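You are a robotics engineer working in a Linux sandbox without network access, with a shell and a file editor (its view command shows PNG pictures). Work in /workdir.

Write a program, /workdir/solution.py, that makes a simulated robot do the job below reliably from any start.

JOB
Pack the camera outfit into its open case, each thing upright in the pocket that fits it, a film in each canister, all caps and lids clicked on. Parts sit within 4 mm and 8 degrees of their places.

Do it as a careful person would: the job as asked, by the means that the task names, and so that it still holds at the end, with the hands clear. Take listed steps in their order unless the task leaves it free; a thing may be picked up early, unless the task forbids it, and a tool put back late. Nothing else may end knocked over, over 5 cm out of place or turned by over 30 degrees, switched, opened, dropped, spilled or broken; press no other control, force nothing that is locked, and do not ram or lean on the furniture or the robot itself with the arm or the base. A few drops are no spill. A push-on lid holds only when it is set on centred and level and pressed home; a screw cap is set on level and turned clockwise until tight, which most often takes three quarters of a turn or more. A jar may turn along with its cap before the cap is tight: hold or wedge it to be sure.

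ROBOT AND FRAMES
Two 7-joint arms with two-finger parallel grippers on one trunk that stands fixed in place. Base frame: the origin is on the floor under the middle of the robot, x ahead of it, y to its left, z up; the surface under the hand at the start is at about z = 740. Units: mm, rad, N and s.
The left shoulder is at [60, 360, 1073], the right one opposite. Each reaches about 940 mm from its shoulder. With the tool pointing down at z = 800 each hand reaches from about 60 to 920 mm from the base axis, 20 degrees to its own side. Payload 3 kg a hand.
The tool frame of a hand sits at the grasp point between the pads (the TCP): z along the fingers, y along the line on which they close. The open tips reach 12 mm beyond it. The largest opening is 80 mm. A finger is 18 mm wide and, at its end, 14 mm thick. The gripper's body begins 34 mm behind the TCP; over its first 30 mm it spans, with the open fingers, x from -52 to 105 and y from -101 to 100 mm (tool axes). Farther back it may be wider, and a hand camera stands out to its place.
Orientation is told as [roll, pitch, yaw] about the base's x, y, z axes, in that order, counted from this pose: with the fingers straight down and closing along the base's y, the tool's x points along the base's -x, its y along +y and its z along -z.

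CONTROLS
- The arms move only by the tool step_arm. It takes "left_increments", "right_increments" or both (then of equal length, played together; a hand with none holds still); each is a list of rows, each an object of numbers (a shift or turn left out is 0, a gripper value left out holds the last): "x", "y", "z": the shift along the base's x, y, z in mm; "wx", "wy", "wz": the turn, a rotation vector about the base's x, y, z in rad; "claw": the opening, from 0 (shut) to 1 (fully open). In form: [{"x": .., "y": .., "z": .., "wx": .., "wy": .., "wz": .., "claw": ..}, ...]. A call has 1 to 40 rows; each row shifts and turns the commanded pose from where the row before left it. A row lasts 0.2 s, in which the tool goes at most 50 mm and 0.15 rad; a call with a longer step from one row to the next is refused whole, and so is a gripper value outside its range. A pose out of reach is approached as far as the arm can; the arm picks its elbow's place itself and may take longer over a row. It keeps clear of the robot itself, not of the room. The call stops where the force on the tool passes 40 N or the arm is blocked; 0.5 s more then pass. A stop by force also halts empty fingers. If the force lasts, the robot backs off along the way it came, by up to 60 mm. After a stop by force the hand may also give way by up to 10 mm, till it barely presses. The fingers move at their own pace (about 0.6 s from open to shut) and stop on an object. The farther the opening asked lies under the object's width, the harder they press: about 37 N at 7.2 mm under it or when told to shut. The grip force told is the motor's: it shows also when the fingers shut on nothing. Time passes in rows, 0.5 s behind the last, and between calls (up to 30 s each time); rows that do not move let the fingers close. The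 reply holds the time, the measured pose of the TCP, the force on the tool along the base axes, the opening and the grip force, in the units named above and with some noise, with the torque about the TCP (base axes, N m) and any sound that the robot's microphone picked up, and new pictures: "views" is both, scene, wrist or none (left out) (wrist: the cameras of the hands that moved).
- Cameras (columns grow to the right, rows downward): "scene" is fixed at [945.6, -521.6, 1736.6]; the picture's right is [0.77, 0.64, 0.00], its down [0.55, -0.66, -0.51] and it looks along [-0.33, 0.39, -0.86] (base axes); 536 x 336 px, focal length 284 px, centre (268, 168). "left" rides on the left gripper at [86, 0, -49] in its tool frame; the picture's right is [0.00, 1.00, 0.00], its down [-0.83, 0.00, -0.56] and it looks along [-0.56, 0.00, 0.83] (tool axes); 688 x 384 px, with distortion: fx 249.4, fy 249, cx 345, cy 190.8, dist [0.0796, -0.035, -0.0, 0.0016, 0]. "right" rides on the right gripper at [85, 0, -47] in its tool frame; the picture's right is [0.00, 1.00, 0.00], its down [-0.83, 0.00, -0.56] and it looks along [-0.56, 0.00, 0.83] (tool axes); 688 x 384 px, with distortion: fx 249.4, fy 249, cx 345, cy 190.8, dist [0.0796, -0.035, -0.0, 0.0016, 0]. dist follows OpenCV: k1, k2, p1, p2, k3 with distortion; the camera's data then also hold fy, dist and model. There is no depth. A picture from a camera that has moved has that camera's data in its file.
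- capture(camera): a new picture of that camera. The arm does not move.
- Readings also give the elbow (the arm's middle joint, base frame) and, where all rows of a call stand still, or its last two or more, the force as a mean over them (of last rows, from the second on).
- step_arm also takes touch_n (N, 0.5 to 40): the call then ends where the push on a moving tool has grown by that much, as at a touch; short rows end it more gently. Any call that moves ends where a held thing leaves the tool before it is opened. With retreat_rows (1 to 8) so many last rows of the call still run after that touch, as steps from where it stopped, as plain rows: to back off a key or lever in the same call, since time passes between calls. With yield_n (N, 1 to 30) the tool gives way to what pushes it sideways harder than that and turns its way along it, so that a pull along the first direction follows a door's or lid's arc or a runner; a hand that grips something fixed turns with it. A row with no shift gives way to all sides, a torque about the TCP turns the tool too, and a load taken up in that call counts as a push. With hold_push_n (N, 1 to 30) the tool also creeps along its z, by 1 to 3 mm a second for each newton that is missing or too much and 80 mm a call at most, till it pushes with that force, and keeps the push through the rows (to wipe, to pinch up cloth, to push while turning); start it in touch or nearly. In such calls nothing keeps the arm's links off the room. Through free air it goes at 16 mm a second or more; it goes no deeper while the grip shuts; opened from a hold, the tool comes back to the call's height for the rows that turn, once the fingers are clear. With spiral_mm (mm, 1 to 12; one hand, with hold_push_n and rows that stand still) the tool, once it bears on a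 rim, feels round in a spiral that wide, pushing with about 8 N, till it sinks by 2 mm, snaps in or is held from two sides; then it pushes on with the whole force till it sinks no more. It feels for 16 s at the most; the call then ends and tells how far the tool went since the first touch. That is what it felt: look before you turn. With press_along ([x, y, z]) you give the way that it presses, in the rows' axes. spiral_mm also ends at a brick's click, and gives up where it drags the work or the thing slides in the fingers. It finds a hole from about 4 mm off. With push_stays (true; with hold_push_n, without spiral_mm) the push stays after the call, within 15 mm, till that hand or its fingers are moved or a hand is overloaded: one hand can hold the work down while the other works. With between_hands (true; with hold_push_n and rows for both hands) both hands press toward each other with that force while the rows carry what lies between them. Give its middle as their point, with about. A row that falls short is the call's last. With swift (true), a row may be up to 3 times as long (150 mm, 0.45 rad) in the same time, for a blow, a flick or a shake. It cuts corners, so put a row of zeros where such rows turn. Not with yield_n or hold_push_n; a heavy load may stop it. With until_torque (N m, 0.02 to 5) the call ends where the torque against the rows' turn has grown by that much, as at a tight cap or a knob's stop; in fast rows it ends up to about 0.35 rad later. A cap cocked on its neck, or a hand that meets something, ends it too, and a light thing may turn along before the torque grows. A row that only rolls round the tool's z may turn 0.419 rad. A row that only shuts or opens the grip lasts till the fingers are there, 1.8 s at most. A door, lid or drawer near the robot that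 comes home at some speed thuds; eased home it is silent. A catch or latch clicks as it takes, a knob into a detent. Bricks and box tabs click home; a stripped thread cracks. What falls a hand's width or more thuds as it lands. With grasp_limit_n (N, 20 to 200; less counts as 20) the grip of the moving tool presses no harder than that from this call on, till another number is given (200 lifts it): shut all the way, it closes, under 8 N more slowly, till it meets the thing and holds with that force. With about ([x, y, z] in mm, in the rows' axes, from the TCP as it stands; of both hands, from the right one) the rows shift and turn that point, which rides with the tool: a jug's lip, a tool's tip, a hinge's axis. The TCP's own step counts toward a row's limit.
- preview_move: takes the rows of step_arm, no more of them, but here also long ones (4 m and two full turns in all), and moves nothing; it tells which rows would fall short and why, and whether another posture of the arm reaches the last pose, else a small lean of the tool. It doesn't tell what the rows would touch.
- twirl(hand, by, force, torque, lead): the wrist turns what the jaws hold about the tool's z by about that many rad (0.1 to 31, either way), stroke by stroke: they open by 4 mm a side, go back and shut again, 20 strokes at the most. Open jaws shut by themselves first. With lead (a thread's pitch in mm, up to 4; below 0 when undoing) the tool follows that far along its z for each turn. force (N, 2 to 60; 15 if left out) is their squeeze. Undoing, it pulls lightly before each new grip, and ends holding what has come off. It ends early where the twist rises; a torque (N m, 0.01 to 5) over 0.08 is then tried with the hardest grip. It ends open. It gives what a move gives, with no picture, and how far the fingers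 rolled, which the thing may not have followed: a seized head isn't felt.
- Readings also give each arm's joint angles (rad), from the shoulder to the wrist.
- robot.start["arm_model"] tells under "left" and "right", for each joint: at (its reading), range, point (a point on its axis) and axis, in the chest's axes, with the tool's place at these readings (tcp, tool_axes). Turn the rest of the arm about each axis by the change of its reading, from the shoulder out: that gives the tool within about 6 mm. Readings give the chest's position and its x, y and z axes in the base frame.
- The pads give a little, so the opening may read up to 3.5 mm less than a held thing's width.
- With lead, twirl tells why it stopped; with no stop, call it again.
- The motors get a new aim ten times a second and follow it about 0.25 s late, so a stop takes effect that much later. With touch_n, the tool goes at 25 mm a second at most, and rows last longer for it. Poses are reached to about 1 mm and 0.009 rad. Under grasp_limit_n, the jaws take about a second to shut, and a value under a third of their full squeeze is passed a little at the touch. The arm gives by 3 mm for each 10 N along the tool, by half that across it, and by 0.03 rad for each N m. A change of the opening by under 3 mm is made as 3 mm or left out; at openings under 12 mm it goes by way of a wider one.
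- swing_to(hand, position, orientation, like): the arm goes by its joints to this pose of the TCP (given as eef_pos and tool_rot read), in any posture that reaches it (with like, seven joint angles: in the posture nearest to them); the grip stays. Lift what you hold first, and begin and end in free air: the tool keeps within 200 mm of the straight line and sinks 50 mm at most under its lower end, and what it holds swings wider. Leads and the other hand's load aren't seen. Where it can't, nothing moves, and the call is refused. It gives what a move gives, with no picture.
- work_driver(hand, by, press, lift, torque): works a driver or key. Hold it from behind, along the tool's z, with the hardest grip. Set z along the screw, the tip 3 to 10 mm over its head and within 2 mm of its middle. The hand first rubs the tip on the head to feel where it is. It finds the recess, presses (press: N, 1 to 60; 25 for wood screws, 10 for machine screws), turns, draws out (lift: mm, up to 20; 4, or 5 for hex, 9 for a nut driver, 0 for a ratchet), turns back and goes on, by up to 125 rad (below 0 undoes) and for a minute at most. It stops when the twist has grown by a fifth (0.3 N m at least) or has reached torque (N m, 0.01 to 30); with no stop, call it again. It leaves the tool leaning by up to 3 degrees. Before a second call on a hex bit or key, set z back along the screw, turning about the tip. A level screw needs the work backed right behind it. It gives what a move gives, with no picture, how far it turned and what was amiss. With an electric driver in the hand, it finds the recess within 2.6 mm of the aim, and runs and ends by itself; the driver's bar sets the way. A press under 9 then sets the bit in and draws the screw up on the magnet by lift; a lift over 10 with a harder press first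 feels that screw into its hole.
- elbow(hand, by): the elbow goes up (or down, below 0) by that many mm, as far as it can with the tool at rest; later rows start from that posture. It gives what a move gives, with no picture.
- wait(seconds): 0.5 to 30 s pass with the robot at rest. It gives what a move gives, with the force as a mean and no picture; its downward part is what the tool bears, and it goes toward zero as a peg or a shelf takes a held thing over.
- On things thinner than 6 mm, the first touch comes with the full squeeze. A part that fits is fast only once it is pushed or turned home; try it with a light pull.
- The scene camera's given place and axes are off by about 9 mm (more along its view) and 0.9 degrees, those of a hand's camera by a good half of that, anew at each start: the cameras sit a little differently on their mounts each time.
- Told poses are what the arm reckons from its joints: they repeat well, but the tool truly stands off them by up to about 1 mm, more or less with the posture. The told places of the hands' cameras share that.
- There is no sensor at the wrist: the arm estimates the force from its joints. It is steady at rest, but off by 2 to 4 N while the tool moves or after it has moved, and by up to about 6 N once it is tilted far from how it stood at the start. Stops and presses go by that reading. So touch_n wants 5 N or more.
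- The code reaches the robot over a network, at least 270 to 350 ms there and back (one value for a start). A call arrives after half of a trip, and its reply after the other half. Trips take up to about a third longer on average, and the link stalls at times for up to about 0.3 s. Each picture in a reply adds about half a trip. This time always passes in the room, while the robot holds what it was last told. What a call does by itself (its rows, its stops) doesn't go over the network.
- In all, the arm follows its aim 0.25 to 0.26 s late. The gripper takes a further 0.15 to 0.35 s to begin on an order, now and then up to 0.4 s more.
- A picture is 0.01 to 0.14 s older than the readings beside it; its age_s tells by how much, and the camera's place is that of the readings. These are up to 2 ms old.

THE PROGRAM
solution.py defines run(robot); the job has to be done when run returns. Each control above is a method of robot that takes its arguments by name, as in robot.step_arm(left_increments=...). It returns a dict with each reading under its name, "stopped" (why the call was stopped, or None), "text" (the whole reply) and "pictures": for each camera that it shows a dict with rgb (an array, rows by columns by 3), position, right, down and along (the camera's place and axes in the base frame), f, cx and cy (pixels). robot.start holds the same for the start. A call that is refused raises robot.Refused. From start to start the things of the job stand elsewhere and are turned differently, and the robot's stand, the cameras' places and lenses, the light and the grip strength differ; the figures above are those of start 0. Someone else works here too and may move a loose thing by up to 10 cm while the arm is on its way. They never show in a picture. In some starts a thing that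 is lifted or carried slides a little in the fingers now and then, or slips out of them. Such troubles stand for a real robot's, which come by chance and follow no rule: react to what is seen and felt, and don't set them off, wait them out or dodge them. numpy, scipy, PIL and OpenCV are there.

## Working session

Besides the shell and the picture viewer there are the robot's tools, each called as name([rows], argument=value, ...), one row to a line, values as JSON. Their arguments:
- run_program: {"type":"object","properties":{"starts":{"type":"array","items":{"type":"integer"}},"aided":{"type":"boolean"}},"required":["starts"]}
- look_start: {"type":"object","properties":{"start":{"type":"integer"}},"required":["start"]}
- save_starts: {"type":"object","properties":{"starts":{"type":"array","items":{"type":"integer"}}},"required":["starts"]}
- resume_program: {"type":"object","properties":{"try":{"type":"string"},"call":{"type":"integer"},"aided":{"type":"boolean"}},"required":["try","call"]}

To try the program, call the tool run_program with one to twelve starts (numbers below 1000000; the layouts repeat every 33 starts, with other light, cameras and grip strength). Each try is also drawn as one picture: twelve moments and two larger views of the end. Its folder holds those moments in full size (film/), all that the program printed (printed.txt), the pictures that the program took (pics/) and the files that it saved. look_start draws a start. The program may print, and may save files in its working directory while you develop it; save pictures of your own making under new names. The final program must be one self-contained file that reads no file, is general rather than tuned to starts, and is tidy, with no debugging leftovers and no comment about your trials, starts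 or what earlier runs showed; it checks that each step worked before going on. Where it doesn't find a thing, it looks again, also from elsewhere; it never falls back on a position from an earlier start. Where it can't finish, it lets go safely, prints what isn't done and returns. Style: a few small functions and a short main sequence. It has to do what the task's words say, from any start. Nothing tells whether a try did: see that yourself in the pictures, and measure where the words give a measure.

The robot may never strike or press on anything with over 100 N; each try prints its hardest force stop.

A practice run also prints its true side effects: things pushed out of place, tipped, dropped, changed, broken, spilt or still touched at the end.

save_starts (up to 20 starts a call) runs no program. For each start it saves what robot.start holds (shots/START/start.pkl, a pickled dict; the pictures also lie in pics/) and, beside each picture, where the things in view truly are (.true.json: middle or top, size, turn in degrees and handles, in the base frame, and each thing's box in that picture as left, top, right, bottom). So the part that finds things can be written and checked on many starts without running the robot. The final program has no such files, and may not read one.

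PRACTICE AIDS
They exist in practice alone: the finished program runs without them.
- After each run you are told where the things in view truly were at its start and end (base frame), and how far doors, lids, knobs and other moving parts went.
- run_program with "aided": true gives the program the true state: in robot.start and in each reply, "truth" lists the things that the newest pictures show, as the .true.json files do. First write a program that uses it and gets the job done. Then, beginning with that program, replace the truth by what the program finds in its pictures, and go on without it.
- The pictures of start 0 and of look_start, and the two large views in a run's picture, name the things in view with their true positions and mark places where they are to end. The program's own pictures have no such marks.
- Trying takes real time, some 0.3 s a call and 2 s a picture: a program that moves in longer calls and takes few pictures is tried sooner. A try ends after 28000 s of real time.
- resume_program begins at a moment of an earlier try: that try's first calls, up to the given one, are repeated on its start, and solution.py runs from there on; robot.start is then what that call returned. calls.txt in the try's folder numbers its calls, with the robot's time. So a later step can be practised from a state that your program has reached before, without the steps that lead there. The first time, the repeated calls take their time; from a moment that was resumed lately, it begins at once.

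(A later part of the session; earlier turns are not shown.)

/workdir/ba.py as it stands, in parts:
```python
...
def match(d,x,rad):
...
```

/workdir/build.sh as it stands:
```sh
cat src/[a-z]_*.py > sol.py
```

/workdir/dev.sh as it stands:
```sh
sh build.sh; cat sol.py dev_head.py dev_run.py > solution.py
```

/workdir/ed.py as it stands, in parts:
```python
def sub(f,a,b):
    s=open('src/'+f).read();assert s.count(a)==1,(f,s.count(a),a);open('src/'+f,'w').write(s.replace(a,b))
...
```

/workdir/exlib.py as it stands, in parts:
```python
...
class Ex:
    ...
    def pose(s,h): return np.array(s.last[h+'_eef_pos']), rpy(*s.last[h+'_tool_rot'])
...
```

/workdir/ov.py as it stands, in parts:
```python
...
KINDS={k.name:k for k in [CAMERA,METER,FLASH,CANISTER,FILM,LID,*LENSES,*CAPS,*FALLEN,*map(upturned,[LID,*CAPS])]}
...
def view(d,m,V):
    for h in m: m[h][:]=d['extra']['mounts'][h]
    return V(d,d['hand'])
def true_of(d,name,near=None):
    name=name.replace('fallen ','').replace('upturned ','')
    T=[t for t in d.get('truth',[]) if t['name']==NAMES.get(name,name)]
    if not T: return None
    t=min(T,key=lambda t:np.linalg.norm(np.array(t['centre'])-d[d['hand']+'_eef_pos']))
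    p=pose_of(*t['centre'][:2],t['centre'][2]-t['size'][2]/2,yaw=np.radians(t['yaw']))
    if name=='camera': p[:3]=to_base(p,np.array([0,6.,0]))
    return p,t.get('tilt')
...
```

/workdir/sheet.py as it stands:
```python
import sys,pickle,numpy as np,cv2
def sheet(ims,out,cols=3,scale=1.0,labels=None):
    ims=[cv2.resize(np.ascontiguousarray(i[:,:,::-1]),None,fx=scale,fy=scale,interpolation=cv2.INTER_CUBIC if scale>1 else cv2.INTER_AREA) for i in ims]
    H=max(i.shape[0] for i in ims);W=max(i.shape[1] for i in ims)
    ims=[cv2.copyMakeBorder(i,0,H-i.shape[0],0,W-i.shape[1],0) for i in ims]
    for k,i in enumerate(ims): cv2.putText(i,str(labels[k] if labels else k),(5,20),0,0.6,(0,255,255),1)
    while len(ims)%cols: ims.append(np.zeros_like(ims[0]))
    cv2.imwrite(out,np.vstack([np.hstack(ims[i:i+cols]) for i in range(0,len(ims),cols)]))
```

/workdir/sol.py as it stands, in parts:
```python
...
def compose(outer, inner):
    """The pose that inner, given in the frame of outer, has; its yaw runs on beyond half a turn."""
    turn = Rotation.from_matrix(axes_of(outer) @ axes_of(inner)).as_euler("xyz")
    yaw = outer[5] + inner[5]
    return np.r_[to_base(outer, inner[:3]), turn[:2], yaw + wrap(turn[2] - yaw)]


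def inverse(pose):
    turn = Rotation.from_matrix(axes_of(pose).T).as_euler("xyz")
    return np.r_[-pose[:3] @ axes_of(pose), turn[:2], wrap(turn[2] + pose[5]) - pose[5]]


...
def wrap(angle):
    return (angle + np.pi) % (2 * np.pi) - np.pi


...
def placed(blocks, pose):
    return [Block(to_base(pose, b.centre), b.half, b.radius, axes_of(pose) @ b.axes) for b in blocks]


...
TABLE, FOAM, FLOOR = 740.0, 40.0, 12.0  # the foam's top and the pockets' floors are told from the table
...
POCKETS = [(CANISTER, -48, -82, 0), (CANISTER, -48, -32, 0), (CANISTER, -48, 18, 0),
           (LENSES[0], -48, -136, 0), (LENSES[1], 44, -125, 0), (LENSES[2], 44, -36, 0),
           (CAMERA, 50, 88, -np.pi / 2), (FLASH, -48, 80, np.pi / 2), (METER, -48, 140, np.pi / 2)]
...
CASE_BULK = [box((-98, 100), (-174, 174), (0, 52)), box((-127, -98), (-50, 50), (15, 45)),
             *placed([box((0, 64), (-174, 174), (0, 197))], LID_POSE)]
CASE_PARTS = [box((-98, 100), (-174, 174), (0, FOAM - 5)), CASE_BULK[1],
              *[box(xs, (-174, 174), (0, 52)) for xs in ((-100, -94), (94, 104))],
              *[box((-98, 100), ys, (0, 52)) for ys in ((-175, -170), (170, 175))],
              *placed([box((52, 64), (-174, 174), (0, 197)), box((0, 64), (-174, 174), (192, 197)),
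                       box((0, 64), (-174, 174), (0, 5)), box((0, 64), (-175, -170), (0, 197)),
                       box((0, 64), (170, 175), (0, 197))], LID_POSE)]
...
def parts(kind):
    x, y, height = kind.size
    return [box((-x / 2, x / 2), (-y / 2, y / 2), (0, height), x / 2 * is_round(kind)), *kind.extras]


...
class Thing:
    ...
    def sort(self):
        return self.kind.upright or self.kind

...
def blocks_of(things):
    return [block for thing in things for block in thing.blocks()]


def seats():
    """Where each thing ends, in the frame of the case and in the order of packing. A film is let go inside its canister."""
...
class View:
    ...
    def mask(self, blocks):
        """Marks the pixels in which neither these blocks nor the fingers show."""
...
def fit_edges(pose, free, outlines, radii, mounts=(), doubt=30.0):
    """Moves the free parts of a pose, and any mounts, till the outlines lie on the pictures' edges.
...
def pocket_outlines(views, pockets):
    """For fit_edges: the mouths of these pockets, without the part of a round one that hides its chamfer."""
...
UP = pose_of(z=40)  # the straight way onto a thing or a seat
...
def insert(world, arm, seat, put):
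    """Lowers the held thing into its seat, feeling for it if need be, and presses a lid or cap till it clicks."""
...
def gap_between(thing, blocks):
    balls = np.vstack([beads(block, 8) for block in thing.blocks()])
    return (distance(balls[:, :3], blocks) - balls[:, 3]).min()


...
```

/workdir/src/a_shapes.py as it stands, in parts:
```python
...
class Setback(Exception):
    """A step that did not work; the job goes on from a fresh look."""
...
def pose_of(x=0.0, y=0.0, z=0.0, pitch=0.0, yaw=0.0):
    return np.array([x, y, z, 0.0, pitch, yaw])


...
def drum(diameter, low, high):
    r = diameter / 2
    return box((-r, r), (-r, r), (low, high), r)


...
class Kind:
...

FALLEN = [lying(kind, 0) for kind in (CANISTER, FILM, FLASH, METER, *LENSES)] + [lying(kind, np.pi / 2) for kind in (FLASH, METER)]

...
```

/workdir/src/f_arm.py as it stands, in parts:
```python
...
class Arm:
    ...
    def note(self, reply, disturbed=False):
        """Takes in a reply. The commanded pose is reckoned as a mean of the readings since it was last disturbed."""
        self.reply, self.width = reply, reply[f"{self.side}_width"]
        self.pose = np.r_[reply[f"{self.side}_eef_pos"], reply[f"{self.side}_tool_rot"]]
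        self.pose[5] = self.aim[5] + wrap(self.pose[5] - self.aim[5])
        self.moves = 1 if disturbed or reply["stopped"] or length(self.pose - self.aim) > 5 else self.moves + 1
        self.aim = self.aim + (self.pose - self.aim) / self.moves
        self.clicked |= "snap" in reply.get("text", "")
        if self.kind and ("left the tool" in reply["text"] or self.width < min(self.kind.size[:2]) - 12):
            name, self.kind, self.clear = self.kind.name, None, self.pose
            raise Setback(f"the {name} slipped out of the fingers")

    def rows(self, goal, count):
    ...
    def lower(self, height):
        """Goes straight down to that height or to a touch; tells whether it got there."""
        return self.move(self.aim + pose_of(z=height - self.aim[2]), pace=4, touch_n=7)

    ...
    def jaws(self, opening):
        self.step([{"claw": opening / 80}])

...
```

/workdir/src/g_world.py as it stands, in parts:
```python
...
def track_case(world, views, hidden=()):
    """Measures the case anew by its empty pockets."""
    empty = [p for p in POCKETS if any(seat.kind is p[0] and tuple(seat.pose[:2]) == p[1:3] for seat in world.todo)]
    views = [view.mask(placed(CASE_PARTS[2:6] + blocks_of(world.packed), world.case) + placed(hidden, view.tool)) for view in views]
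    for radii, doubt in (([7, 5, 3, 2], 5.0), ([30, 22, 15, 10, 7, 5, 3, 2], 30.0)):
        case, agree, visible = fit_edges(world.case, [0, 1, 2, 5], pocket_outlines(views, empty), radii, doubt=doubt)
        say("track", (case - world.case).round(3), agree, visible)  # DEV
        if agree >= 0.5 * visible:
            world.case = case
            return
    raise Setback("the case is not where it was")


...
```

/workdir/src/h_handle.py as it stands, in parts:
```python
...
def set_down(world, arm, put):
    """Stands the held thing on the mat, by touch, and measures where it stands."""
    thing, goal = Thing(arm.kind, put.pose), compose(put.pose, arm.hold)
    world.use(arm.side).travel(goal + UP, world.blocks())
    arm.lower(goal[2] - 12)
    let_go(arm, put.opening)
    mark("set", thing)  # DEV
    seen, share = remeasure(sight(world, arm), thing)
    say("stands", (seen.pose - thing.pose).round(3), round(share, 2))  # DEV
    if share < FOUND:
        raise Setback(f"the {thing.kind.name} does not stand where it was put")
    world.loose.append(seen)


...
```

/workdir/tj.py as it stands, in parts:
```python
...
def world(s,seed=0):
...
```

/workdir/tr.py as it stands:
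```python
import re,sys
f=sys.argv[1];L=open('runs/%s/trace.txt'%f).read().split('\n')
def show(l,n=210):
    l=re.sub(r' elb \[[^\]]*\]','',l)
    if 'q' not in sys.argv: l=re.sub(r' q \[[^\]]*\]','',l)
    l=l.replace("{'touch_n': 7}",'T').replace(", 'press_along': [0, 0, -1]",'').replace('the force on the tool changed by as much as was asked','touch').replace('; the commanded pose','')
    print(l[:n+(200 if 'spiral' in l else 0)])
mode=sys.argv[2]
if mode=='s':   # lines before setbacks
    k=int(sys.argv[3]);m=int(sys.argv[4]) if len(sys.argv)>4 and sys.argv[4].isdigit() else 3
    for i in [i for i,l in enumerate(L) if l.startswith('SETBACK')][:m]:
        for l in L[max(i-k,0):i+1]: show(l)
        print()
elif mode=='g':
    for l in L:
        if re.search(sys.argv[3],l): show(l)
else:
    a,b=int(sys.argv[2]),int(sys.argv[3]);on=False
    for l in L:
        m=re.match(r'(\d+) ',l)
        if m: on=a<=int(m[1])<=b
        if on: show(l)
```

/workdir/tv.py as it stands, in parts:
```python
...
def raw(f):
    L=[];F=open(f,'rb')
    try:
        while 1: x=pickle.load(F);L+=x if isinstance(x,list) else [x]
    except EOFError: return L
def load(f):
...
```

```bash
cd /workdir; cat tv.py | head -60; cat ov.py; cat ts.py
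```

```text
import pickle,sys,time,glob,types
import sol
from sol import *
from sheet import sheet
np.set_printoptions(suppress=True,precision=2,linewidth=170)
def raw(f):
    L=[];F=open(f,'rb')
    try:
        while 1: x=pickle.load(F);L+=x if isinstance(x,list) else [x]
    except EOFError: return L
def load(f):
    L=raw(f);mounts={h:np.zeros(6) for h in('left','right')};tints={h:np.ones(3) for h in mounts}
    for d in L:
        for p in d.get('pictures',{}).values():
            if p['rgb'].ndim<3: p['rgb']=cv2.imdecode(p['rgb'],1)
    def V(d,h): return View(d['pictures'][h],types.SimpleNamespace(mount=mounts[h],tint=tints[h],pose=np.r_[d[h+'_eef_pos'],d[h+'_tool_rot']],width=d[h+'_width']))
    for h in mounts:
        ds=[d for d in L[1:] if d['hand']==h]
        if not ds: continue
        v=V(ds[0],h);case=spot_case([v],POCKETS)[1];pts=to_base(case,np.array([(0,y,FOAM) for y in range(-140,141,10)],float))
        c=np.median([sample(v.rgb[...,k],v.project(pts)) for k in range(3)],axis=1);tints[h][:]=c[1]/c
    return L,mounts,V
from tv import *
KINDS={k.name:k for k in [CAMERA,METER,FLASH,CANISTER,FILM,LID,*LENSES,*CAPS,*FALLEN,*map(upturned,[LID,*CAPS])]}
NAMES={'camera':'film camera','canister':'film canister','film':'film roll'}
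def view(d,m,V):
    for h in m: m[h][:]=d['extra']['mounts'][h]
    return V(d,d['hand'])
def true_of(d,name,near=None):
    name=name.replace('fallen ','').replace('upturned ','')
    T=[t for t in d.get('truth',[]) if t['name']==NAMES.get(name,name)]
    if not T: return None
    t=min(T,key=lambda t:np.linalg.norm(np.array(t['centre'])-d[d['hand']+'_eef_pos']))
    p=pose_of(*t['centre'][:2],t['centre'][2]-t['size'][2]/2,yaw=np.radians(t['yaw']))
    if name=='camera': p[:3]=to_base(p,np.array([0,6.,0]))
    return p,t.get('tilt')
def draw(d,v,things,scale=1,gain=1.3,pockets=None):
    im=np.clip(d['pictures'][d['hand']]['rgb']*float(gain),0,255).astype(np.uint8);im=cv2.resize(im,None,fx=scale,fy=scale,interpolation=cv2.INTER_CUBIC)
    for t,c in things:
        for q in v.project(to_base(t.pose,silhouette(v,t.kind,t.pose)[0])): cv2.circle(im,tuple(((q+.5)*scale).astype(int)),1,c,-1)
    if pockets is not None:
        for p in POCKETS:
            for q in v.project(to_base(pockets,along(pocket_rim(*p),4.)[0])): cv2.circle(im,tuple(((q+.5)*scale).astype(int)),1,(0,255,255),-1)
    return im
if __name__=='__main__':
    out=[];lab=[]
    for a in sys.argv[1:]:
        f,ids=a.split(':');L,m,V=load('runs/%s/log.pkl'%f)
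        for i in map(int,ids.split(',')):
            d=L[i];v=view(d,m,V);e=d['extra'];th=[]
            if d['hand'] in e['holds']: n,h=e['holds'][d['hand']];th=[(Thing(KINDS[n],compose(v.tool,inverse(h))),(255,0,0))]
            elif e['thing'] and e['thing'][1][2]>700: n=e['thing'][0];th=[(Thing(KINDS[n],e['thing'][1]),(255,0,0))]
            if th: print(f,i,d['tag'],'believed',th[0][0].pose,'true',true_of(d,n))
            out.append(draw(d,v,th,pockets=e['case']));lab.append('%s %d %s'%(f[4:],i,d['tag']))
    sheet(out,'view/a.png',3 if len(out)>4 else 2,1.0 if len(out)<=4 else .85,lab)
from ov import *
import re,glob
for f in sorted(sum([glob.glob('runs/%s*/log.pkl'%a) for a in sys.argv[1:]],[])):
    L=raw(f);n=0;ev=[]
    for i,d in enumerate(L):
        e=d.get('extra',{})
        if not d['tag'].startswith(('lifted','seat')) or d['hand'] not in e['holds'] or d[d['hand']+'_width']<15: continue
        nme,h=e['holds'][d['hand']];tool=np.r_[d[d['hand']+'_eef_pos'],d[d['hand']+'_tool_rot']];bel=compose(tool,inverse(h));t=true_of(d,nme)
        if t is None: continue
        err=(t[0][:3]-bel[:3])@axes_of(tool*[0,0,0,0,0,1])
        if np.linalg.norm(err)>45: continue
        n+=1
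        if np.linalg.norm(err)>3 or (t[1] or 0)>3: ev.append('%d %s %s tilt %s'%(i,d['tag'],err.round(0),t[1]))
    print(f[5:-8],n,ev)
```

```bash
cd /workdir; for d in runs/*; do if [ -f $d/trace.txt ]; then n=$(grep -c "left the tool" $d/trace.txt); if [ $n != 0 ]; then echo $d; grep -B6 "left the tool" $d/trace.txt | grep -E "lifted|left the tool" | sed -E 's/ q \[.*elb \[[^]]*\]//' | cut -c1-130; fi; fi; done
```

```text
runs/014_start12
319 capture right log 95 lifted:canister lid
322 560.8 r 40   [809.0, -327.5, 862.2] [0.0, 0.45, 2.532] F [0.7, 0.2, -1.7] w 19.5 stopped in row 10 (right hand): the held thin
runs/016_start42
435 933.7 l 4   [755.2, 397.3, 823.5] [0.0, -0.003, -0.398] F [0.0, -0.3, -1.2] w 33.8 stopped in row 4 (left hand): the held thin
runs/016_start46
483 capture left log 127 lifted:long lens
484 1020.3 l 27   [719.3, 481.7, 860.4] [0.004, -0.001, -0.306] F [1.2, -0.5, -0.1] w 47.9 stopped in row 5 (left hand): the held 
runs/016_start50
178 capture left log 64 lifted:camera
179 424.1 l 8   [699.8, 280.5, 843.6] [0.003, 0.002, -2.986] F [-0.4, -0.1, 0.3] w 26.2 stopped in row 8 (left hand): the held thi
539 1221.1 l 5   [697.6, 410.4, 847.5] [-0.001, 0.0, -0.398] F [-0.1, 1.7, 0.5] w 6.1 stopped in row 5 (left hand): the held thing
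runs/018_start7
102 capture left log 37 lifted:medium lens
104 206.9 l 13   [418.8, 467.9, 824.7] [0.009, 0.998, -0.196] F [0.4, 0.8, 0.2] w 41.6 stopped in row 13 (left hand): the held thi
130 capture right log 42 lifted:canister
131 256.6 r 3   [588.8, -466.4, 824.9] [-0.002, -0.005, 0.206] F [1.0, -0.5, 0.2] w 22.6 stopped in row 3 (right hand): the held t
296 613.8 l 1  claw [588.0, 382.8, 757.9] [0.0, 0.45, -1.367] F [-0.6, 0.7, 0.3] w 40.2 stopped in row 1 (left hand): the held thi
runs/019_start19
125 262.7 r 5   [404.5, 273.2, 822.2] [-0.003, -0.003, 1.599] F [-0.1, -0.8, 0.1] w 6.5 stopped in row 5 (right hand): the held th
246 capture left log 73 lifted:fallen flash unit
247 511.7 l 19   [583.0, 547.8, 950.8] [0.002, -0.009, 0.045] F [0.1, -1.4, -0.2] w 22.1 stopped in row 13 (left hand): the held t
runs/021_start27
88 capture left log 36 lifted:medium lens
89 190.3 l 7   [720.3, 160.0, 828.0] [-0.003, 0.002, -1.002] F [-0.2, -0.2, 0.4] w 22.5 stopped in row 5 (left hand): the held thi
516 975.7 l 5   [755.9, 179.8, 826.5] [0.002, 0.001, -0.996] F [-1.3, -1.3, -0.8] w 42.0 stopped in row 5 (left hand): the held th
673 capture left log 183 lifted:camera
674 1271.7 l 12   [731.8, 242.3, 860.5] [-0.004, -0.002, -0.879] F [1.3, 0.8, 0.3] w 4.2 stopped in row 9 (left hand): the held th
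runs/021_start28
450 capture left log 114 lifted:medium lens
451 856.5 l 12   [791.8, 294.4, 844.0] [0.005, -0.002, -0.548] F [0.5, 1.8, 0.5] w 0.0 stopped in row 5 (left hand): the held thin
559 capture left log 147 lifted:long lens
560 1076.1 l 28   [696.2, 317.0, 855.1] [0.003, 0.15, -1.319] F [-0.9, 1.8, 0.0] w 47.4 stopped in row 10 (left hand): the held th
631 capture left log 168 lifted:camera
632 1218.0 l 23   [501.8, 294.3, 845.5] [0.005, -0.002, 1.527] F [-1.6, 1.8, 2.4] w 0.0 stopped in row 5 (left hand): the held thi
runs/021_start30
529 capture left log 131 lifted:camera
531 1008.8 l 40   [616.9, 291.9, 868.0] [0.0, -0.004, 1.558] F [0.5, 0.8, 1.0] w 36.1 stopped in row 40 (left hand): the held thin
677 1298.5 l 6   [691.3, 404.9, 1026.6] [0.0, 0.298, -0.002] F [0.0, 0.7, -0.2] w 0.0 stopped in row 2 (left hand): the held thing
runs/021_start71
351 capture right log 92 lifted:film
352 692.2 r 23   [541.5, -249.0, 847.6] [0.003, 0.007, 0.627] F [0.3, -2.2, 0.5] w 0.0 stopped in row 7 (right hand): the held thi
```

```bash
cd /workdir; python ov.py 021_start30:131,132,133,140,198,199; python - <<'E'
from tv import *
L=raw('runs/021_start30/log.pkl')
for i in (131,132,133,135,140,198,199):
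    d=L[i];print(i,d['left_eef_pos'],d['left_tool_rot'],[t for t in d.get('truth',[]) if t['name']=='film camera'])
E
```

```text
021_start30 131 lifted:camera believed [721.71 372.6  779.58  -0.     0.    -4.91] true (array([721.15, 372.35, 779.  ,   0.  ,   0.  ,   1.34]), 1)
021_start30 132 seat:camera believed [467.44 144.21 968.61  -0.01  -0.2   -3.14] true (array([468.25, 141.26, 918.  ,   0.  ,   0.  ,   2.84]), 51)
021_start30 133 seat:camera believed [467.91 443.71 968.85   0.    -0.2   -3.14] true (array([468.25, 440.26, 917.  ,   0.  ,   0.  ,   2.84]), 51)
021_start30 140 seat:camera believed [568.99 355.34 969.19  -0.    -0.3   -6.24] true (array([555.35, 357.85, 918.  ,   0.  ,   0.  ,  -0.23]), 43)
021_start30 198 seat:camera believed [467.53 143.26 967.39  -0.01  -0.2   -3.14] true (array([560.22, 372.34, 720.  ,   0.  ,   0.  ,   2.46]), 90)
021_start30 199 seat:camera believed [468.45 443.1  968.27   0.    -0.2   -3.14] true (array([560.22, 372.34, 720.  ,   0.  ,   0.  ,   2.46]), 90)
131 [729.0, 379.3, 835.7] [0.003, 0.0, -1.768] [{'name': 'film camera', 'centre': [727.0, 371.0, 822.0], 'size': [128.0, 46.0, 86.0], 'yaw': 77.0, 'tilt': 1, 'foot_top_z': [779.0, 866.0]}]
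132 [469.7, 150.4, 1025.4] [0.005, 0.197, -0.002] [{'name': 'film camera', 'centre': [470.0, 147.0, 961.0], 'size': [128.0, 46.0, 86.0], 'yaw': 163.0, 'tilt': 51, 'foot_top_z': [881.0, 1040.0]}]
133 [470.4, 450.2, 1025.6] [0.0, 0.202, 0.005] [{'name': 'film camera', 'centre': [470.0, 446.0, 960.0], 'size': [128.0, 46.0, 86.0], 'yaw': 163.0, 'tilt': 51, 'foot_top_z': [881.0, 1040.0]}]
135 [690.9, 229.3, 1025.0] [0.002, 0.305, 0.003] [{'name': 'film camera', 'centre': [685.0, 226.0, 961.0], 'size': [128.0, 46.0, 86.0], 'yaw': 161.0, 'tilt': 56, 'foot_top_z': [881.0, 1041.0]}]
140 [560.9, 348.7, 1025.4] [0.003, 0.305, -3.101] [{'name': 'film camera', 'centre': [554.0, 352.0, 961.0], 'size': [128.0, 46.0, 86.0], 'yaw': -13.0, 'tilt': 43, 'foot_top_z': [884.0, 1038.0]}]
198 [469.7, 149.3, 1024.2] [0.008, 0.196, 0.004] [{'name': 'film camera', 'centre': [564.0, 377.0, 763.0], 'size': [128.0, 46.0, 86.0], 'yaw': 141.0, 'tilt': 90, 'foot_top_z': [740.0, 786.0]}]
199 [470.7, 449.8, 1025.0] [-0.004, 0.197, -0.002] [{'name': 'film camera', 'centre': [564.0, 377.0, 763.0], 'size': [128.0, 46.0, 86.0], 'yaw': 141.0, 'tilt': 90, 'foot_top_z': [740.0, 786.0]}]
```

View /workdir/view/a.png

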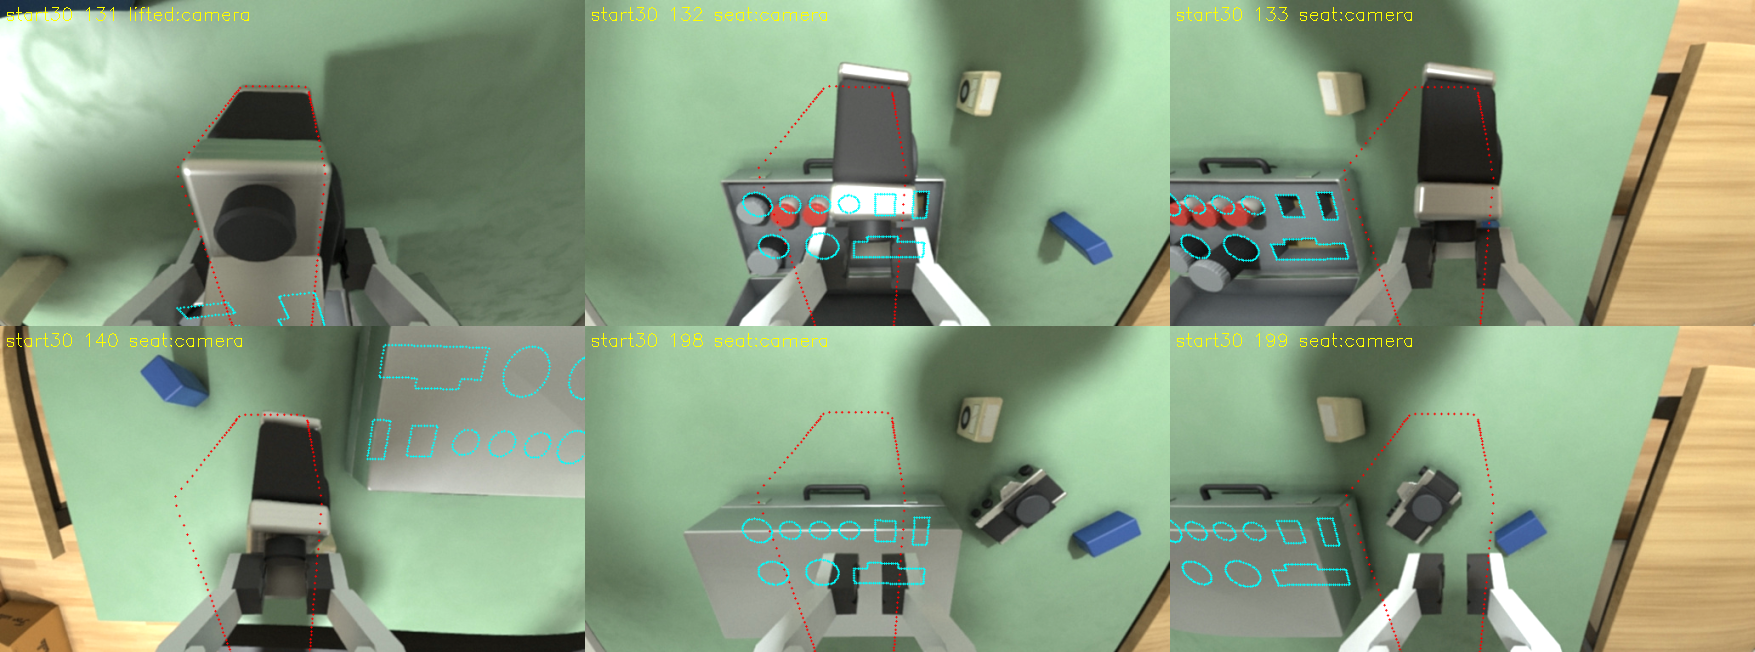

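```bash
cd /workdir; cat > tk.py <<'E'
# where would a thing land if it slipped somewhere on its carry?
from ov import *
import re,collections
tot=collections.Counter();bad=collections.Counter();oth=collections.Counter();ds=[]
for f in sorted(glob.glob('runs/%s*/'%sys.argv[1])):
    L=raw(f+'log.pkl');T=open(f+'trace.txt').read().split('\n')
    for k,l in enumerate(T):
        m=re.match(r'\d+ capture (\w+) log (\d+) lifted',l)
        if not m: continue
        d=L[int(m[2])];e=d['extra'];h=m[1];n,hold=e['holds'][h];kind=KINDS[n]
        P=[np.r_[d[h+'_eef_pos'],d[h+'_tool_rot']]];P.insert(0,P[0]-UP);slip=False
        for l2 in T[k+1:]:
            m2=re.match(r'\d+ [\d.]+ (\w) \d+ .*?\[([-\d., ]+)\] \[([-\d., ]+)\] F',l2)
            if m2 and m2[1]==h[0]:
                if 'claw' in l2: break
                p=np.r_[eval(m2[2]),eval(m2[3])];p[5]=P[-1][5]+wrap(p[5]-P[-1][5]);P.append(p)
                if 'left the tool' in l2: slip=True;break
        Q=np.vstack([np.linspace(a,b,int(np.linalg.norm((a-b)[:3])/3)+2)[1:] for a,b in zip(P,P[1:])])
        dist=np.linalg.norm(Q[:,:3]-P[0][:3],axis=1)
        if slip: ds.append((n,round(dist[-1])));continue
        others=[Thing(KINDS[a],b) for a,b in e['loose']]
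        for s in range(30,170,10):
            i=np.argmax(dist>s)
            if dist[i]<=s: continue
            p=compose(Q[i],inverse(hold));p[2]=TABLE;t=Thing(kind,p);tot[n]+=1
            if gap_between(t,placed(CASE_BULK[:2],e['case']))<0: bad[n]+=1
            elif others and gap_between(t,blocks_of(others))<0: oth[n]+=1
for n in tot: print(n,tot[n],round(bad[n]/tot[n],2),round(oth[n]/tot[n],2))
print(sum(bad.values())/sum(tot.values()),sum(oth.values())/sum(tot.values()),ds)
E
python tk.py 021; python tk.py 016 | tail -1
```

```text
camera 169 0.05 0.05
canister lid 499 0.06 0.07
film 535 0.1 0.05
long lens 200 0.0 0.04
canister 496 0.06 0.16
short lens 189 0.04 0.05
small lens cap 160 0.05 0.0
medium lens 189 0.15 0.0
medium lens cap 154 0.03 0.01
large lens cap 179 0.01 0.04
flash unit 185 0.0 0.04
light meter 174 0.08 0.0
fallen flash unit 14 0.0 0.0
0.059815462933503025 0.05790645879732739 [('medium lens', 102), ('camera', 177), ('medium lens', 97), ('long lens', 67), ('camera', 99), ('camera', 159), ('film', 141)]Traceback (most recent call last):
  File "/workdir/tk.py", line 6, in <module>
    L=raw(f+'log.pkl');T=open(f+'trace.txt').read().split('\n')
  File "/workdir/tv.py", line 7, in raw
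    L=[];F=open(f,'rb')
           ~~~~^^^^^^^^
FileNotFoundError: [Errno 2] No such file or directory: 'runs/016_start55/log.pkl'
```

```bash
cd /workdir; cat ed.py; python - <<'E'
from ed import *
sub('src/f_arm.py','''            name, self.kind, self.clear = self.kind.name, None, self.pose
            raise Setback(f"the {name} slipped out of the fingers")
''','''            self.slipped()

    def slipped(self):
        """The fingers shut on nothing, or catch the thing anew so that it dangles from them."""
        kind, self.kind, self.clear = self.kind, None, self.pose
        self.jaws(0)
        if self.width > 3:
            self.kind = dangling(kind, self.width)
            self.clear = self.pose + pose_of(z=self.kind.size[2] - self.hold[2] + 15)
            self.hold = pose_of(z=self.kind.size[2], pitch=self.pose[4])
        raise Setback(f"the {kind.name} slipped")
''')
sub('src/a_shapes.py','''FALLEN = [''','''def dangling(kind, width):
    """All the room that it may take up when it hangs by a part of that width."""
    reach = np.linalg.norm(kind.size)
    room = [drum(max(kind.size[:2]), 0, reach - 12)]
    return Kind("dangling " + kind.name, (width, width, reach), room, kind.grips, extras=room)


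FALLEN = [''')
sub('src/h_handle.py','arm.lower(goal[2] - 12)','arm.lower(TABLE)')
E
cat > tn.py <<'E'
# near misses of a batch
import sys,glob,re,numpy as np,collections
rows=collections.defaultdict(list)
for f in sorted(sum([glob.glob('runs/%s*/trace.txt'%a) for a in sys.argv[1:]],[])):
    name=f[5:-10].replace('start','');what='';n=0
    for l in open(f):
        m=re.match(r'(\d+) capture \w+ log (\d+) \w+:(.*)',l)
        if m: n=m[2];what=m[3]
        t='%s:%s %s'%(name,n,what)
        m=re.match(r'(seen|held|stands) \[(.*)\] ([\d.]+)',l)
        if m: rows[m[1]+' share'].append((float(m[3]),t));v=np.array(m[2].split(),float);rows[m[1]+' shift'].append((-round(np.hypot(*v[:2]),1),t))
        m=re.match(r'(track|base) \[(.*)\] (\d+) (\d+)',l)
        if m: rows[m[1]+' share'].append((round(int(m[3])/max(int(m[4]),1),2),t));rows[m[1]+' visible'].append((int(m[4]),t));v=np.array(m[2].split(),float);rows[m[1]+' shift'].append((-round(np.hypot(*v[:2]),1),t))
        if 'spiral_mm' in l: rows['spiral'].append((0,t))
        m=re.match(r'seated (\w+) \[(.*)\]',l)
        if m and 'cap' not in what and 'lid' not in what: rows['seated z'].append((-round(float(m[2].split()[2]),1),t))
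        if 'thud' in l: rows['thud'].append((0,t))
        if 'SWING' in l: rows['swing'].append((0,t))
for k,v in rows.items(): print(k,len(v),'; '.join('%s %s'%(abs(a),b) for a,b in sorted(v)[:10 if k in('spiral','seen share') else 5]))
E
python tn.py 021; python ts.py 021; python tr.py 021_start30 g real;  python tr.py 021_start27 g 'real|RIGHT|SLIDE|ASIDE'
```

```text
def sub(f,a,b):
    s=open('src/'+f).read();assert s.count(a)==1,(f,s.count(a),a);open('src/'+f,'w').write(s.replace(a,b))
def between(f,a,b,new):
    s=open('src/'+f).read();i=s.index(a);j=s.index(b,i) if b else len(s);open('src/'+f,'w').write(s[:i]+new+s[j:])
seen share 249 0.0 021_24:33 long lens; 0.0 021_25:42 canister lid; 0.02 021_80:36 film; 0.03 021_27:65 large lens cap; 0.15 021_31:41 camera; 0.37 021_28:32 light meter; 0.4 021_27:193 camera; 0.4 021_31:54 camera; 0.43 021_27:35 medium lens; 0.43 021_30:130 camera
seen shift 249 3.0 021_27:65 large lens cap; 2.8 021_31:41 camera; 2.7 021_26:118 medium lens cap; 2.5 021_26:41 canister lid; 2.1 021_71:41 small lens cap
held share 243 0.33 021_31:55 camera; 0.34 021_24:44 camera; 0.35 021_28:99 canister lid; 0.36 021_25:80 canister lid; 0.36 021_26:134 camera
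held shift 243 4.2 021_71:57 flash unit; 2.4 021_29:107 small lens cap; 2.3 021_28:137 medium lens; 2.3 021_31:155 flash unit; 2.3 021_80:153 camera
stands share 59 0.41 021_25:54 camera; 0.44 021_29:41 camera; 0.46 021_31:56 camera; 0.47 021_24:45 camera; 0.53 021_27:60 medium lens
stands shift 59 3.5 021_31:56 camera; 3.4 021_27:34 light meter; 2.8 021_28:50 film; 1.9 021_25:64 film; 1.9 021_28:135 medium lens
track share 133 0.57 021_30:70 canister; 0.63 021_28:139 medium lens; 0.63 021_30:55 canister; 0.65 021_27:165 medium lens; 0.66 021_80:80 canister
track visible 133 34 021_80:165 light meter; 54 021_25:130 medium lens; 54 021_25:160 light meter; 55 021_24:154 light meter; 55 021_26:146 light meter
track shift 133 4.1 021_80:59 ; 3.4 021_31:73 ; 3.2 021_31:60 ; 3.1 021_25:68 ; 2.7 021_29:55 
seated z 118 3.9 021_71:84 canister; 1.6 021_71:115 canister; 1.3 021_71:89 canister; 1.1 021_24:149 flash unit; 1.1 021_24:154 light meter
base share 90 0.59 021_31:137 medium lens cap; 0.62 021_30:65 canister lid; 0.63 021_27:170 medium lens cap; 0.65 021_30:118 medium lens cap; 0.65 021_30:80 canister lid
base visible 90 62 021_28:111 small lens cap; 62 021_30:108 small lens cap; 63 021_29:129 large lens cap; 64 021_24:119 small lens cap; 64 021_27:180 large lens cap
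base shift 90 4.6 021_30:80 canister lid; 3.1 021_30:75 film; 2.7 021_30:65 canister lid; 2.3 021_31:87 canister lid; 2.1 021_25:125 small lens cap
spiral 21 0 021_24:149 flash unit; 0 021_26:101 canister lid; 0 021_26:136 camera; 0 021_26:141 flash unit; 0 021_26:71 canister lid; 0 021_26:91 canister; 0 021_27:196 camera; 0 021_28:139 medium lens; 0 021_28:186 flash unit; 0 021_29:139 flash unit
thud 2 0 021_30:139 camera; 0 021_30:197 camera
swing 2 0 021_30:217 fallen flash unit; 0 021_30:217 fallen flash unit
021_start24 52 []
021_start25 52 []
021_start26 51 []
021_start27 56 []
021_start28 58 ['137 lifted:medium lens [-3. -1. -0.] tilt 0']
021_start29 53 []
021_start30 45 ['217 lifted:fallen flash unit [  2.   0. -24.] tilt 90']
021_start31 59 []
021_start71 60 ['57 lifted:flash unit [ -0.   0. -25.] tilt 0', '83 seat:canister [ 2. -1. -2.] tilt 1', '125 seat:canister lid [ 2. -0. -3.] tilt 1']
021_start80 54 ['154 seat:camera [ 1. -3.  0.] tilt 0']
real 2078.6065022945404 cpu 187.67660394 MB 252
SLIDE ['canister lid', 'large lens cap'] [-180.  140.]
ASIDE light meter [449.  67.] [492. 252.] left 0.0 6.0
ASIDE medium lens [640. 113.] [756. 180.] left 0.0 6.0
SLIDE ['canister lid', 'large lens cap'] [-180.  140.]
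ASIDE short lens [545. 178.] [588. 300.] left 0.0 6.0
ASIDE medium lens [676. 129.] [756. 180.] left 0.0 6.0
SLIDE ['canister lid', 'large lens cap'] [ 179.00944628 -140.93624662]
ASIDE large lens cap [ 833. -320.] [ 756. -516.] right 0.0 6.0
SLIDE ['canister lid', 'large lens cap'] [ 179.00944628 -140.93624662]
ASIDE canister lid [ 845. -202.] [ 780. -396.] right 0.3 6.0
ASIDE large lens cap [ 881. -350.] [ 756. -516.] right 0.15 6.0
ASIDE medium lens [755. 180.] [612. 132.] left 0.0 6.0
ASIDE medium lens [756. 180.] [612. 132.] left 0.0 6.0
real 1754.0176606178284 cpu 133.875248836 MB 252Traceback (most recent call last):
  File "<stdin>", line 2, in <module>
  File "/workdir/ed.py", line 2, in sub
    s=open('src/'+f).read();assert s.count(a)==1,(f,s.count(a),a);open('src/'+f,'w').write(s.replace(a,b))
      ~~~~^^^^^^^^^^
FileNotFoundError: [Errno 2] No such file or directory: 'src/src/f_arm.py'
```

```bash
cd /workdir; python - <<'E'
from ed import *
sub('f_arm.py','''            name, self.kind, self.clear = self.kind.name, None, self.pose
            raise Setback(f"the {name} slipped out of the fingers")
''','''            self.slipped()

    def slipped(self):
        """The fingers shut on nothing, or catch the thing anew so that it dangles from them."""
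        kind, self.kind, self.clear = self.kind, None, self.pose
        self.jaws(0)
        if self.width > 3:
            self.kind = dangling(kind, self.width)
            self.clear = self.pose + pose_of(z=self.kind.size[2] - self.hold[2] + 15)
            self.hold = pose_of(z=self.kind.size[2], pitch=self.pose[4])
        raise Setback(f"the {kind.name} slipped")
''')
sub('a_shapes.py','''FALLEN = [''','''def dangling(kind, width):
    """All the room that it may take up when it hangs by a part of that width."""
    reach = np.linalg.norm(kind.size)
    room = [drum(max(kind.size[:2]), 0, reach - 12)]
    return Kind("dangling " + kind.name, (width, width, reach), room, kind.grips, extras=room)


FALLEN = [''')
sub('h_handle.py','arm.lower(goal[2] - 12)','arm.lower(TABLE)')
E
python tr.py 021_start30 g 'track|base|seated|PACK' | head -44 | cut -c1-120; python ov.py 021_start30:70,74,79,80
```

```text
track [-0.171  0.006  0.076  0.     0.     0.002] 187 198
track [ 0.378 -0.172 -0.015  0.     0.     0.004] 191 205
track [ 0.015  0.086  0.071  0.     0.    -0.   ] 195 206
track [-1.873 -0.259 -0.317  0.     0.    -0.   ] 191 208
PACK canister [ 759. -279.] right [46.  0.  0.  0.] 6.0 6.0
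track [-1.968 -0.503  3.457  0.     0.    -0.002] 109 174
seated True [ 1.897  1.004 -3.902 -0.002 -0.007  0.003]
PACK film [ 736. -470.] right [45.  0.  0.  0.] 6.0 5.1
base [ 0.75 -1.37  0.    0.    0.    0.  ] 66 92
seated True [ 2.835  3.607 -7.502  0.005 -0.02   0.005]
PACK canister lid [ 579. -380.] right [14.5  0.   0.   0. ] 6.0 6.0
base [ 0.63 -2.67  0.    0.    0.    0.  ] 74 119
seated True [ 3.053  3.916 -6.602 -0.002 -0.002  0.001]
PACK canister [ 792. -206.] right [46.  0.  0.  0.] 6.0 6.0
track [-0.27   1.318 -0.562  0.     0.    -0.001] 82 145
seated True [ 1.417 -0.241 -2.44  -0.005  0.002 -0.004]
PACK film [ 636. -324.] right [45.  0.  0.  0.] 6.0 5.1
base [ 0.95 -2.96  0.    0.    0.    0.  ] 82 99
seated True [-0.059  0.153 -2.44  -0.004  0.    -0.002]
PACK canister lid [ 540. -300.] right [14.5  0.   0.   0. ] 6.0 6.0
base [ 1.44 -4.32  0.    0.    0.    0.  ] 78 120
seated True [ 2.424  3.498 -3.94  -0.007 -0.015  0.005]
PACK canister [ 702. -133.] right [46.  0.  0.  0.] 6.0 6.0
track [ 1.856 -0.552 -2.8    0.     0.    -0.005] 84 114
seated True [ 0.031  0.378 -0.241 -0.002 -0.002  0.003]
PACK film [ 684. -276.] right [45.  0.  0.  0.] 6.0 5.1
base [-0.19 -0.08  0.    0.    0.    0.  ] 85 89
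seated True [ 0.318 -0.044 -3.341  0.     0.002 -0.001]
PACK canister lid [ 805. -276.] right [14.5  0.   0.   0. ] 6.0 6.0
base [-0.04 -0.06  0.    0.    0.    0.  ] 99 114
seated True [ 1.392  1.507 -3.241 -0.005 -0.009  0.001]
PACK short lens [625. 386.] left [42.  0.  0.  0.] 6.0 6.0
track [-0.079 -0.599  0.1    0.     0.     0.003] 59 73
seated True [ 0.008 -0.236 -0.34  -0.002 -0.003 -0.001]
PACK small lens cap [ 759. -375.] right [14.5  0.   0.   0. ] 6.0 4.5
base [ 0.53 -0.49  0.    0.    0.    0.  ] 51 62
seated True [ 1.923  1.769 -0.24   0.    -0.012  0.001]
PACK medium lens [492. 470.] left [47.  0.  0.  0.] 6.0 6.0
track [ 0.484  0.407  0.086  0.     0.    -0.006] 60 75
seated True [-0.243 -0.417 -0.527  0.005 -0.005 -0.003]
PACK medium lens cap [ 660. -420.] right [14.5  0.   0.   0. ] 6.0 4.5
base [ 0.49 -0.47  0.    0.    0.    0.  ] 62 96
seated True [ 2.291  1.15  -0.627 -0.007 -0.016 -0.001]
PACK long lens [780. 515.] left [68.  0.  0.  0.] 6.0 6.0
021_start30 70 seat:canister believed [606.14  52.08 796.2   -0.     0.     1.2 ] true (array([605.  ,  51.  , 796.5 ,   0.  ,   0.  ,   2.98]), 0)
021_start30 74 seat:film believed [605.76  51.84 864.5   -0.     0.     1.2 ] true (array([606. ,  52. , 864.5,   0. ,   0. ,  -1.1]), 0)
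021_start30 79 seat:canister lid believed [605.44  52.25 887.7   -0.01  -0.     1.2 ] true (array([605.  ,  52.  , 888.  ,   0.  ,   0.  ,   2.36]), 0)
021_start30 80 seat:canister lid believed [605.62  53.12 843.2    0.     0.     1.2 ] true (array([605.  ,  53.  , 843.  ,   0.  ,   0.  ,   2.36]), 0)
```

View /workdir/view/a.png

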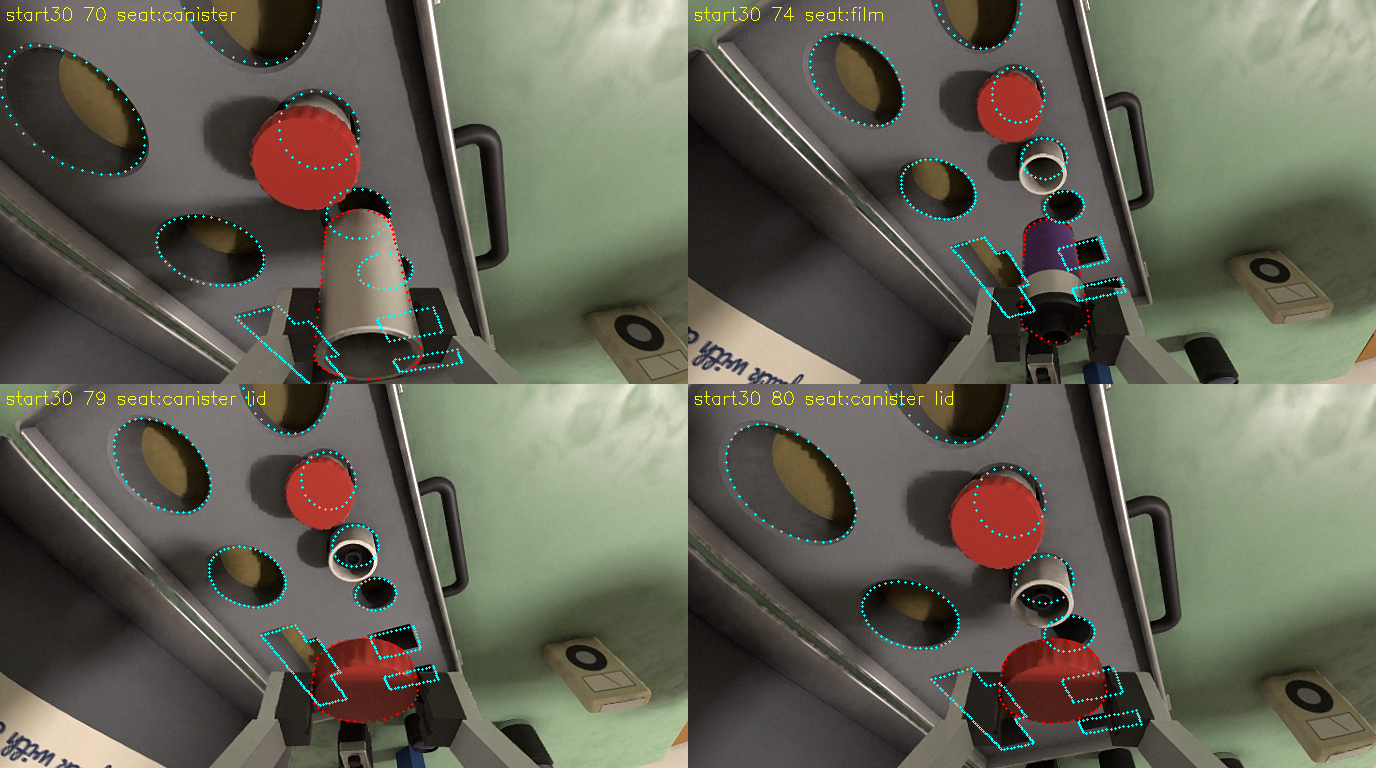

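```bash
cd /workdir; sh build.sh; cat > tt.py <<'E'
from ov import *
import collections
res=collections.defaultdict(list)
SE=list(seats())
for f in sorted(sum([glob.glob('runs/%s*/log.pkl'%a) for a in sys.argv[1:]],[])):
    L,m,V=load(f);z0=None;cases=[d['extra']['case'] for d in L if d['tag'].startswith('seat')]
    ref=np.median(cases,0);z0=next(d['extra']['case'][2] for d in L if d['tag'].startswith(('hover','slide')))
    out=collections.defaultdict(list)
    for i,d in enumerate(L[:-1]):
        if d['tag'].startswith('seat') and L[i+1]['tag'].startswith('after') and not any(w in d['tag'] for w in('film','lid','cap')):
            e=d['extra'];n,h=e['holds'][d['hand']];packed=SE[:e['packed']];todo=SE[e['packed']:]
            hidden=placed(parts(KINDS[n]),inverse(h))
            empty=[p for p in POCKETS if any(s.kind is p[0] and tuple(s.pose[:2])==p[1:3] for s in todo)]
            c0=ref.copy();c0[2]=z0
            vs=[view(x,m,V) for x in L[i-1:i+1] if x['tag']==d['tag']]
            vs=[v.mask(placed(CASE_PARTS[2:6]+blocks_of(packed),c0)+placed(hidden,v.tool)) for v in vs]
            for key,free in(('free',[0,1,2,5]),('fixed',[0,1,5])):
                c,a,v=fit_edges(c0,free,pocket_outlines(vs,empty),[7,5,3,2],doubt=5.)
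                t=true_of(L[i+1],n)
                if t is None: continue
                err=(compose(c,todo[0].pose)-t[0])[:2];res[key].append((np.hypot(*err),a/v));out[key].append('%.1f'%np.hypot(*err))
    print(f[5:-8],round(z0,1),{k:' '.join(v) for k,v in out.items()},flush=True)
for k,v in res.items(): v=np.array(v);print(k,v.mean(0),np.percentile(v[:,0],[50,90,99]),np.sort(v[:,1])[:5])
E
python tt.py 021 016
```

```text
numpy/_core/fromnumeric.py:3860: RuntimeWarning: Mean of empty slice.
  return _methods._mean(a, axis=axis, dtype=dtype,
numpy/_core/_methods.py:144: RuntimeWarning: invalid value encountered in scalar divide
  ret = ret.dtype.type(ret / rcount)
Traceback (most recent call last):
  File "/workdir/tt.py", line 7, in <module>
    ref=np.median(cases,0);z0=next(d['extra']['case'][2] for d in L if d['tag'].startswith(('hover','slide')))
                              ~~~~^^^^^^^^^^^^^^^^^^^^^^^^^^^^^^^^^^^^^^^^^^^^^^^^^^^^^^^^^^^^^^^^^^^^^^^^^^^^
StopIteration
```

```bash
cd /workdir; sed -i 's/^    ref=np.median/    if not cases: continue\n    ref=np.median/' tt.py; python tt.py 021 016
```

```text
016_start36 740.3 {'free': '1.3 1.2 1.2 2.2 0.7 1.2 1.0 1.5 1.0', 'fixed': '1.3 1.1 1.2 2.2 1.9 1.2 1.1 1.5 1.1'}
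016_start39 740.4 {'free': '0.9 0.8 0.8 0.5 1.5 1.3 1.1 0.1 0.3', 'fixed': '0.8 0.8 1.0 0.6 0.7 1.3 1.0 0.2 0.3'}
016_start42 740.4 {'free': '0.8 0.6 0.8 1.2 0.8 0.4 0.5 0.4 1.3', 'fixed': '1.2 0.6 0.7 1.1 0.8 0.4 0.4 0.6 1.3'}
016_start43 740.2 {'free': '0.6 1.7 1.0 1.4 0.2 1.1 0.9 1.1 1.3', 'fixed': '0.6 1.7 1.1 1.4 0.7 1.1 0.8 1.1 1.2'}
016_start46 740.2 {'free': '0.8 2.1 0.9 1.5 0.5 0.6 1.9', 'fixed': '1.0 2.1 1.1 1.5 1.2 0.6 2.0'}
016_start49 740.0 {'free': '1.1 0.0 1.2 2.3 1.8 1.1 1.1 1.8 1.9', 'fixed': '1.3 0.0 1.3 2.3 1.4 1.1 1.1 1.9 2.0'}
016_start50 740.7 {'free': '1.1 1.4 0.6 1.3 0.9 1.3 1.3 1.0 1.1', 'fixed': '1.1 1.4 0.7 0.8 0.9 1.3 1.2 0.9 1.1'}
021_start24 740.2 {'free': '0.2 0.9 0.3 1.6 1.9 1.6 1.0 1.7 1.1', 'fixed': '0.4 0.9 0.4 2.0 2.0 1.9 0.8 2.4 1.2'}
021_start25 739.9 {'free': '1.8 0.8 1.7 0.4 0.8 0.4 0.7 1.3 0.7', 'fixed': '1.7 0.8 1.7 0.4 0.7 0.4 0.6 1.2 0.8'}
021_start26 739.1 {'free': '1.3 0.9 0.5 0.7 0.9 0.4 1.0 1.5 0.9', 'fixed': '1.3 0.8 0.4 1.2 1.8 0.2 0.9 1.6 0.7'}
021_start27 739.8 {'free': '1.3 1.7 1.4 0.1 0.9 0.9 1.2 1.5 0.5', 'fixed': '1.2 1.8 1.3 0.5 0.9 1.3 1.7 1.5 0.5'}
021_start28 741.0 {'free': '0.8 1.5 0.7 0.9 1.0 0.5 0.6 1.1 0.7', 'fixed': '1.0 1.4 0.7 1.3 1.0 0.9 0.4 0.4 0.3'}
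021_start29 740.4 {'free': '0.7 1.7 0.6 0.8 0.9 1.3 2.2 0.8 2.1', 'fixed': '0.7 1.7 0.8 0.8 0.7 1.3 2.2 0.8 2.0'}
021_start30 740.3 {'free': '1.3 1.3 0.5 1.0 0.5 0.8', 'fixed': '1.1 1.3 0.4 0.9 0.4 0.8'}
021_start31 739.7 {'free': '1.1 1.4 1.9 1.4 1.0 0.5 0.9 0.9 1.5', 'fixed': '1.2 1.4 1.9 1.3 0.9 0.4 0.8 0.9 1.5'}
021_start71 738.7 {'free': '2.4 0.6 1.8 1.2 0.8 0.9 1.2 0.5 0.2', 'fixed': '2.4 0.6 1.9 0.8 0.8 0.5 1.9 0.5 1.1'}
021_start80 740.3 {'free': '1.0 0.8 1.5 2.2 1.0 0.2 1.8 0.7 1.0', 'fixed': '1.1 0.8 1.4 2.3 1.0 0.1 1.8 0.6 1.0'}
free [1.05 0.88] [1.   1.77 2.25] [0.62 0.63 0.63 0.64 0.66]
fixed [1.09 0.87] [1.06 1.88 2.32] [0.57 0.57 0.58 0.59 0.64]
```

```bash
cd /workdir; python - <<'E'
from ed import *
sub('g_world.py','fit_edges(world.case, [0, 1, 2, 5], pocket_outlines(views, empty)','fit_edges(world.case, [0, 1, 5], pocket_outlines(views, empty)')
E
sh dev.sh; python -c "import sol"; du -sh runs; df -h . | tail -1
```

```text
1.5G	runs
/dev/vda        252G  3.0G   79G   4% /
```

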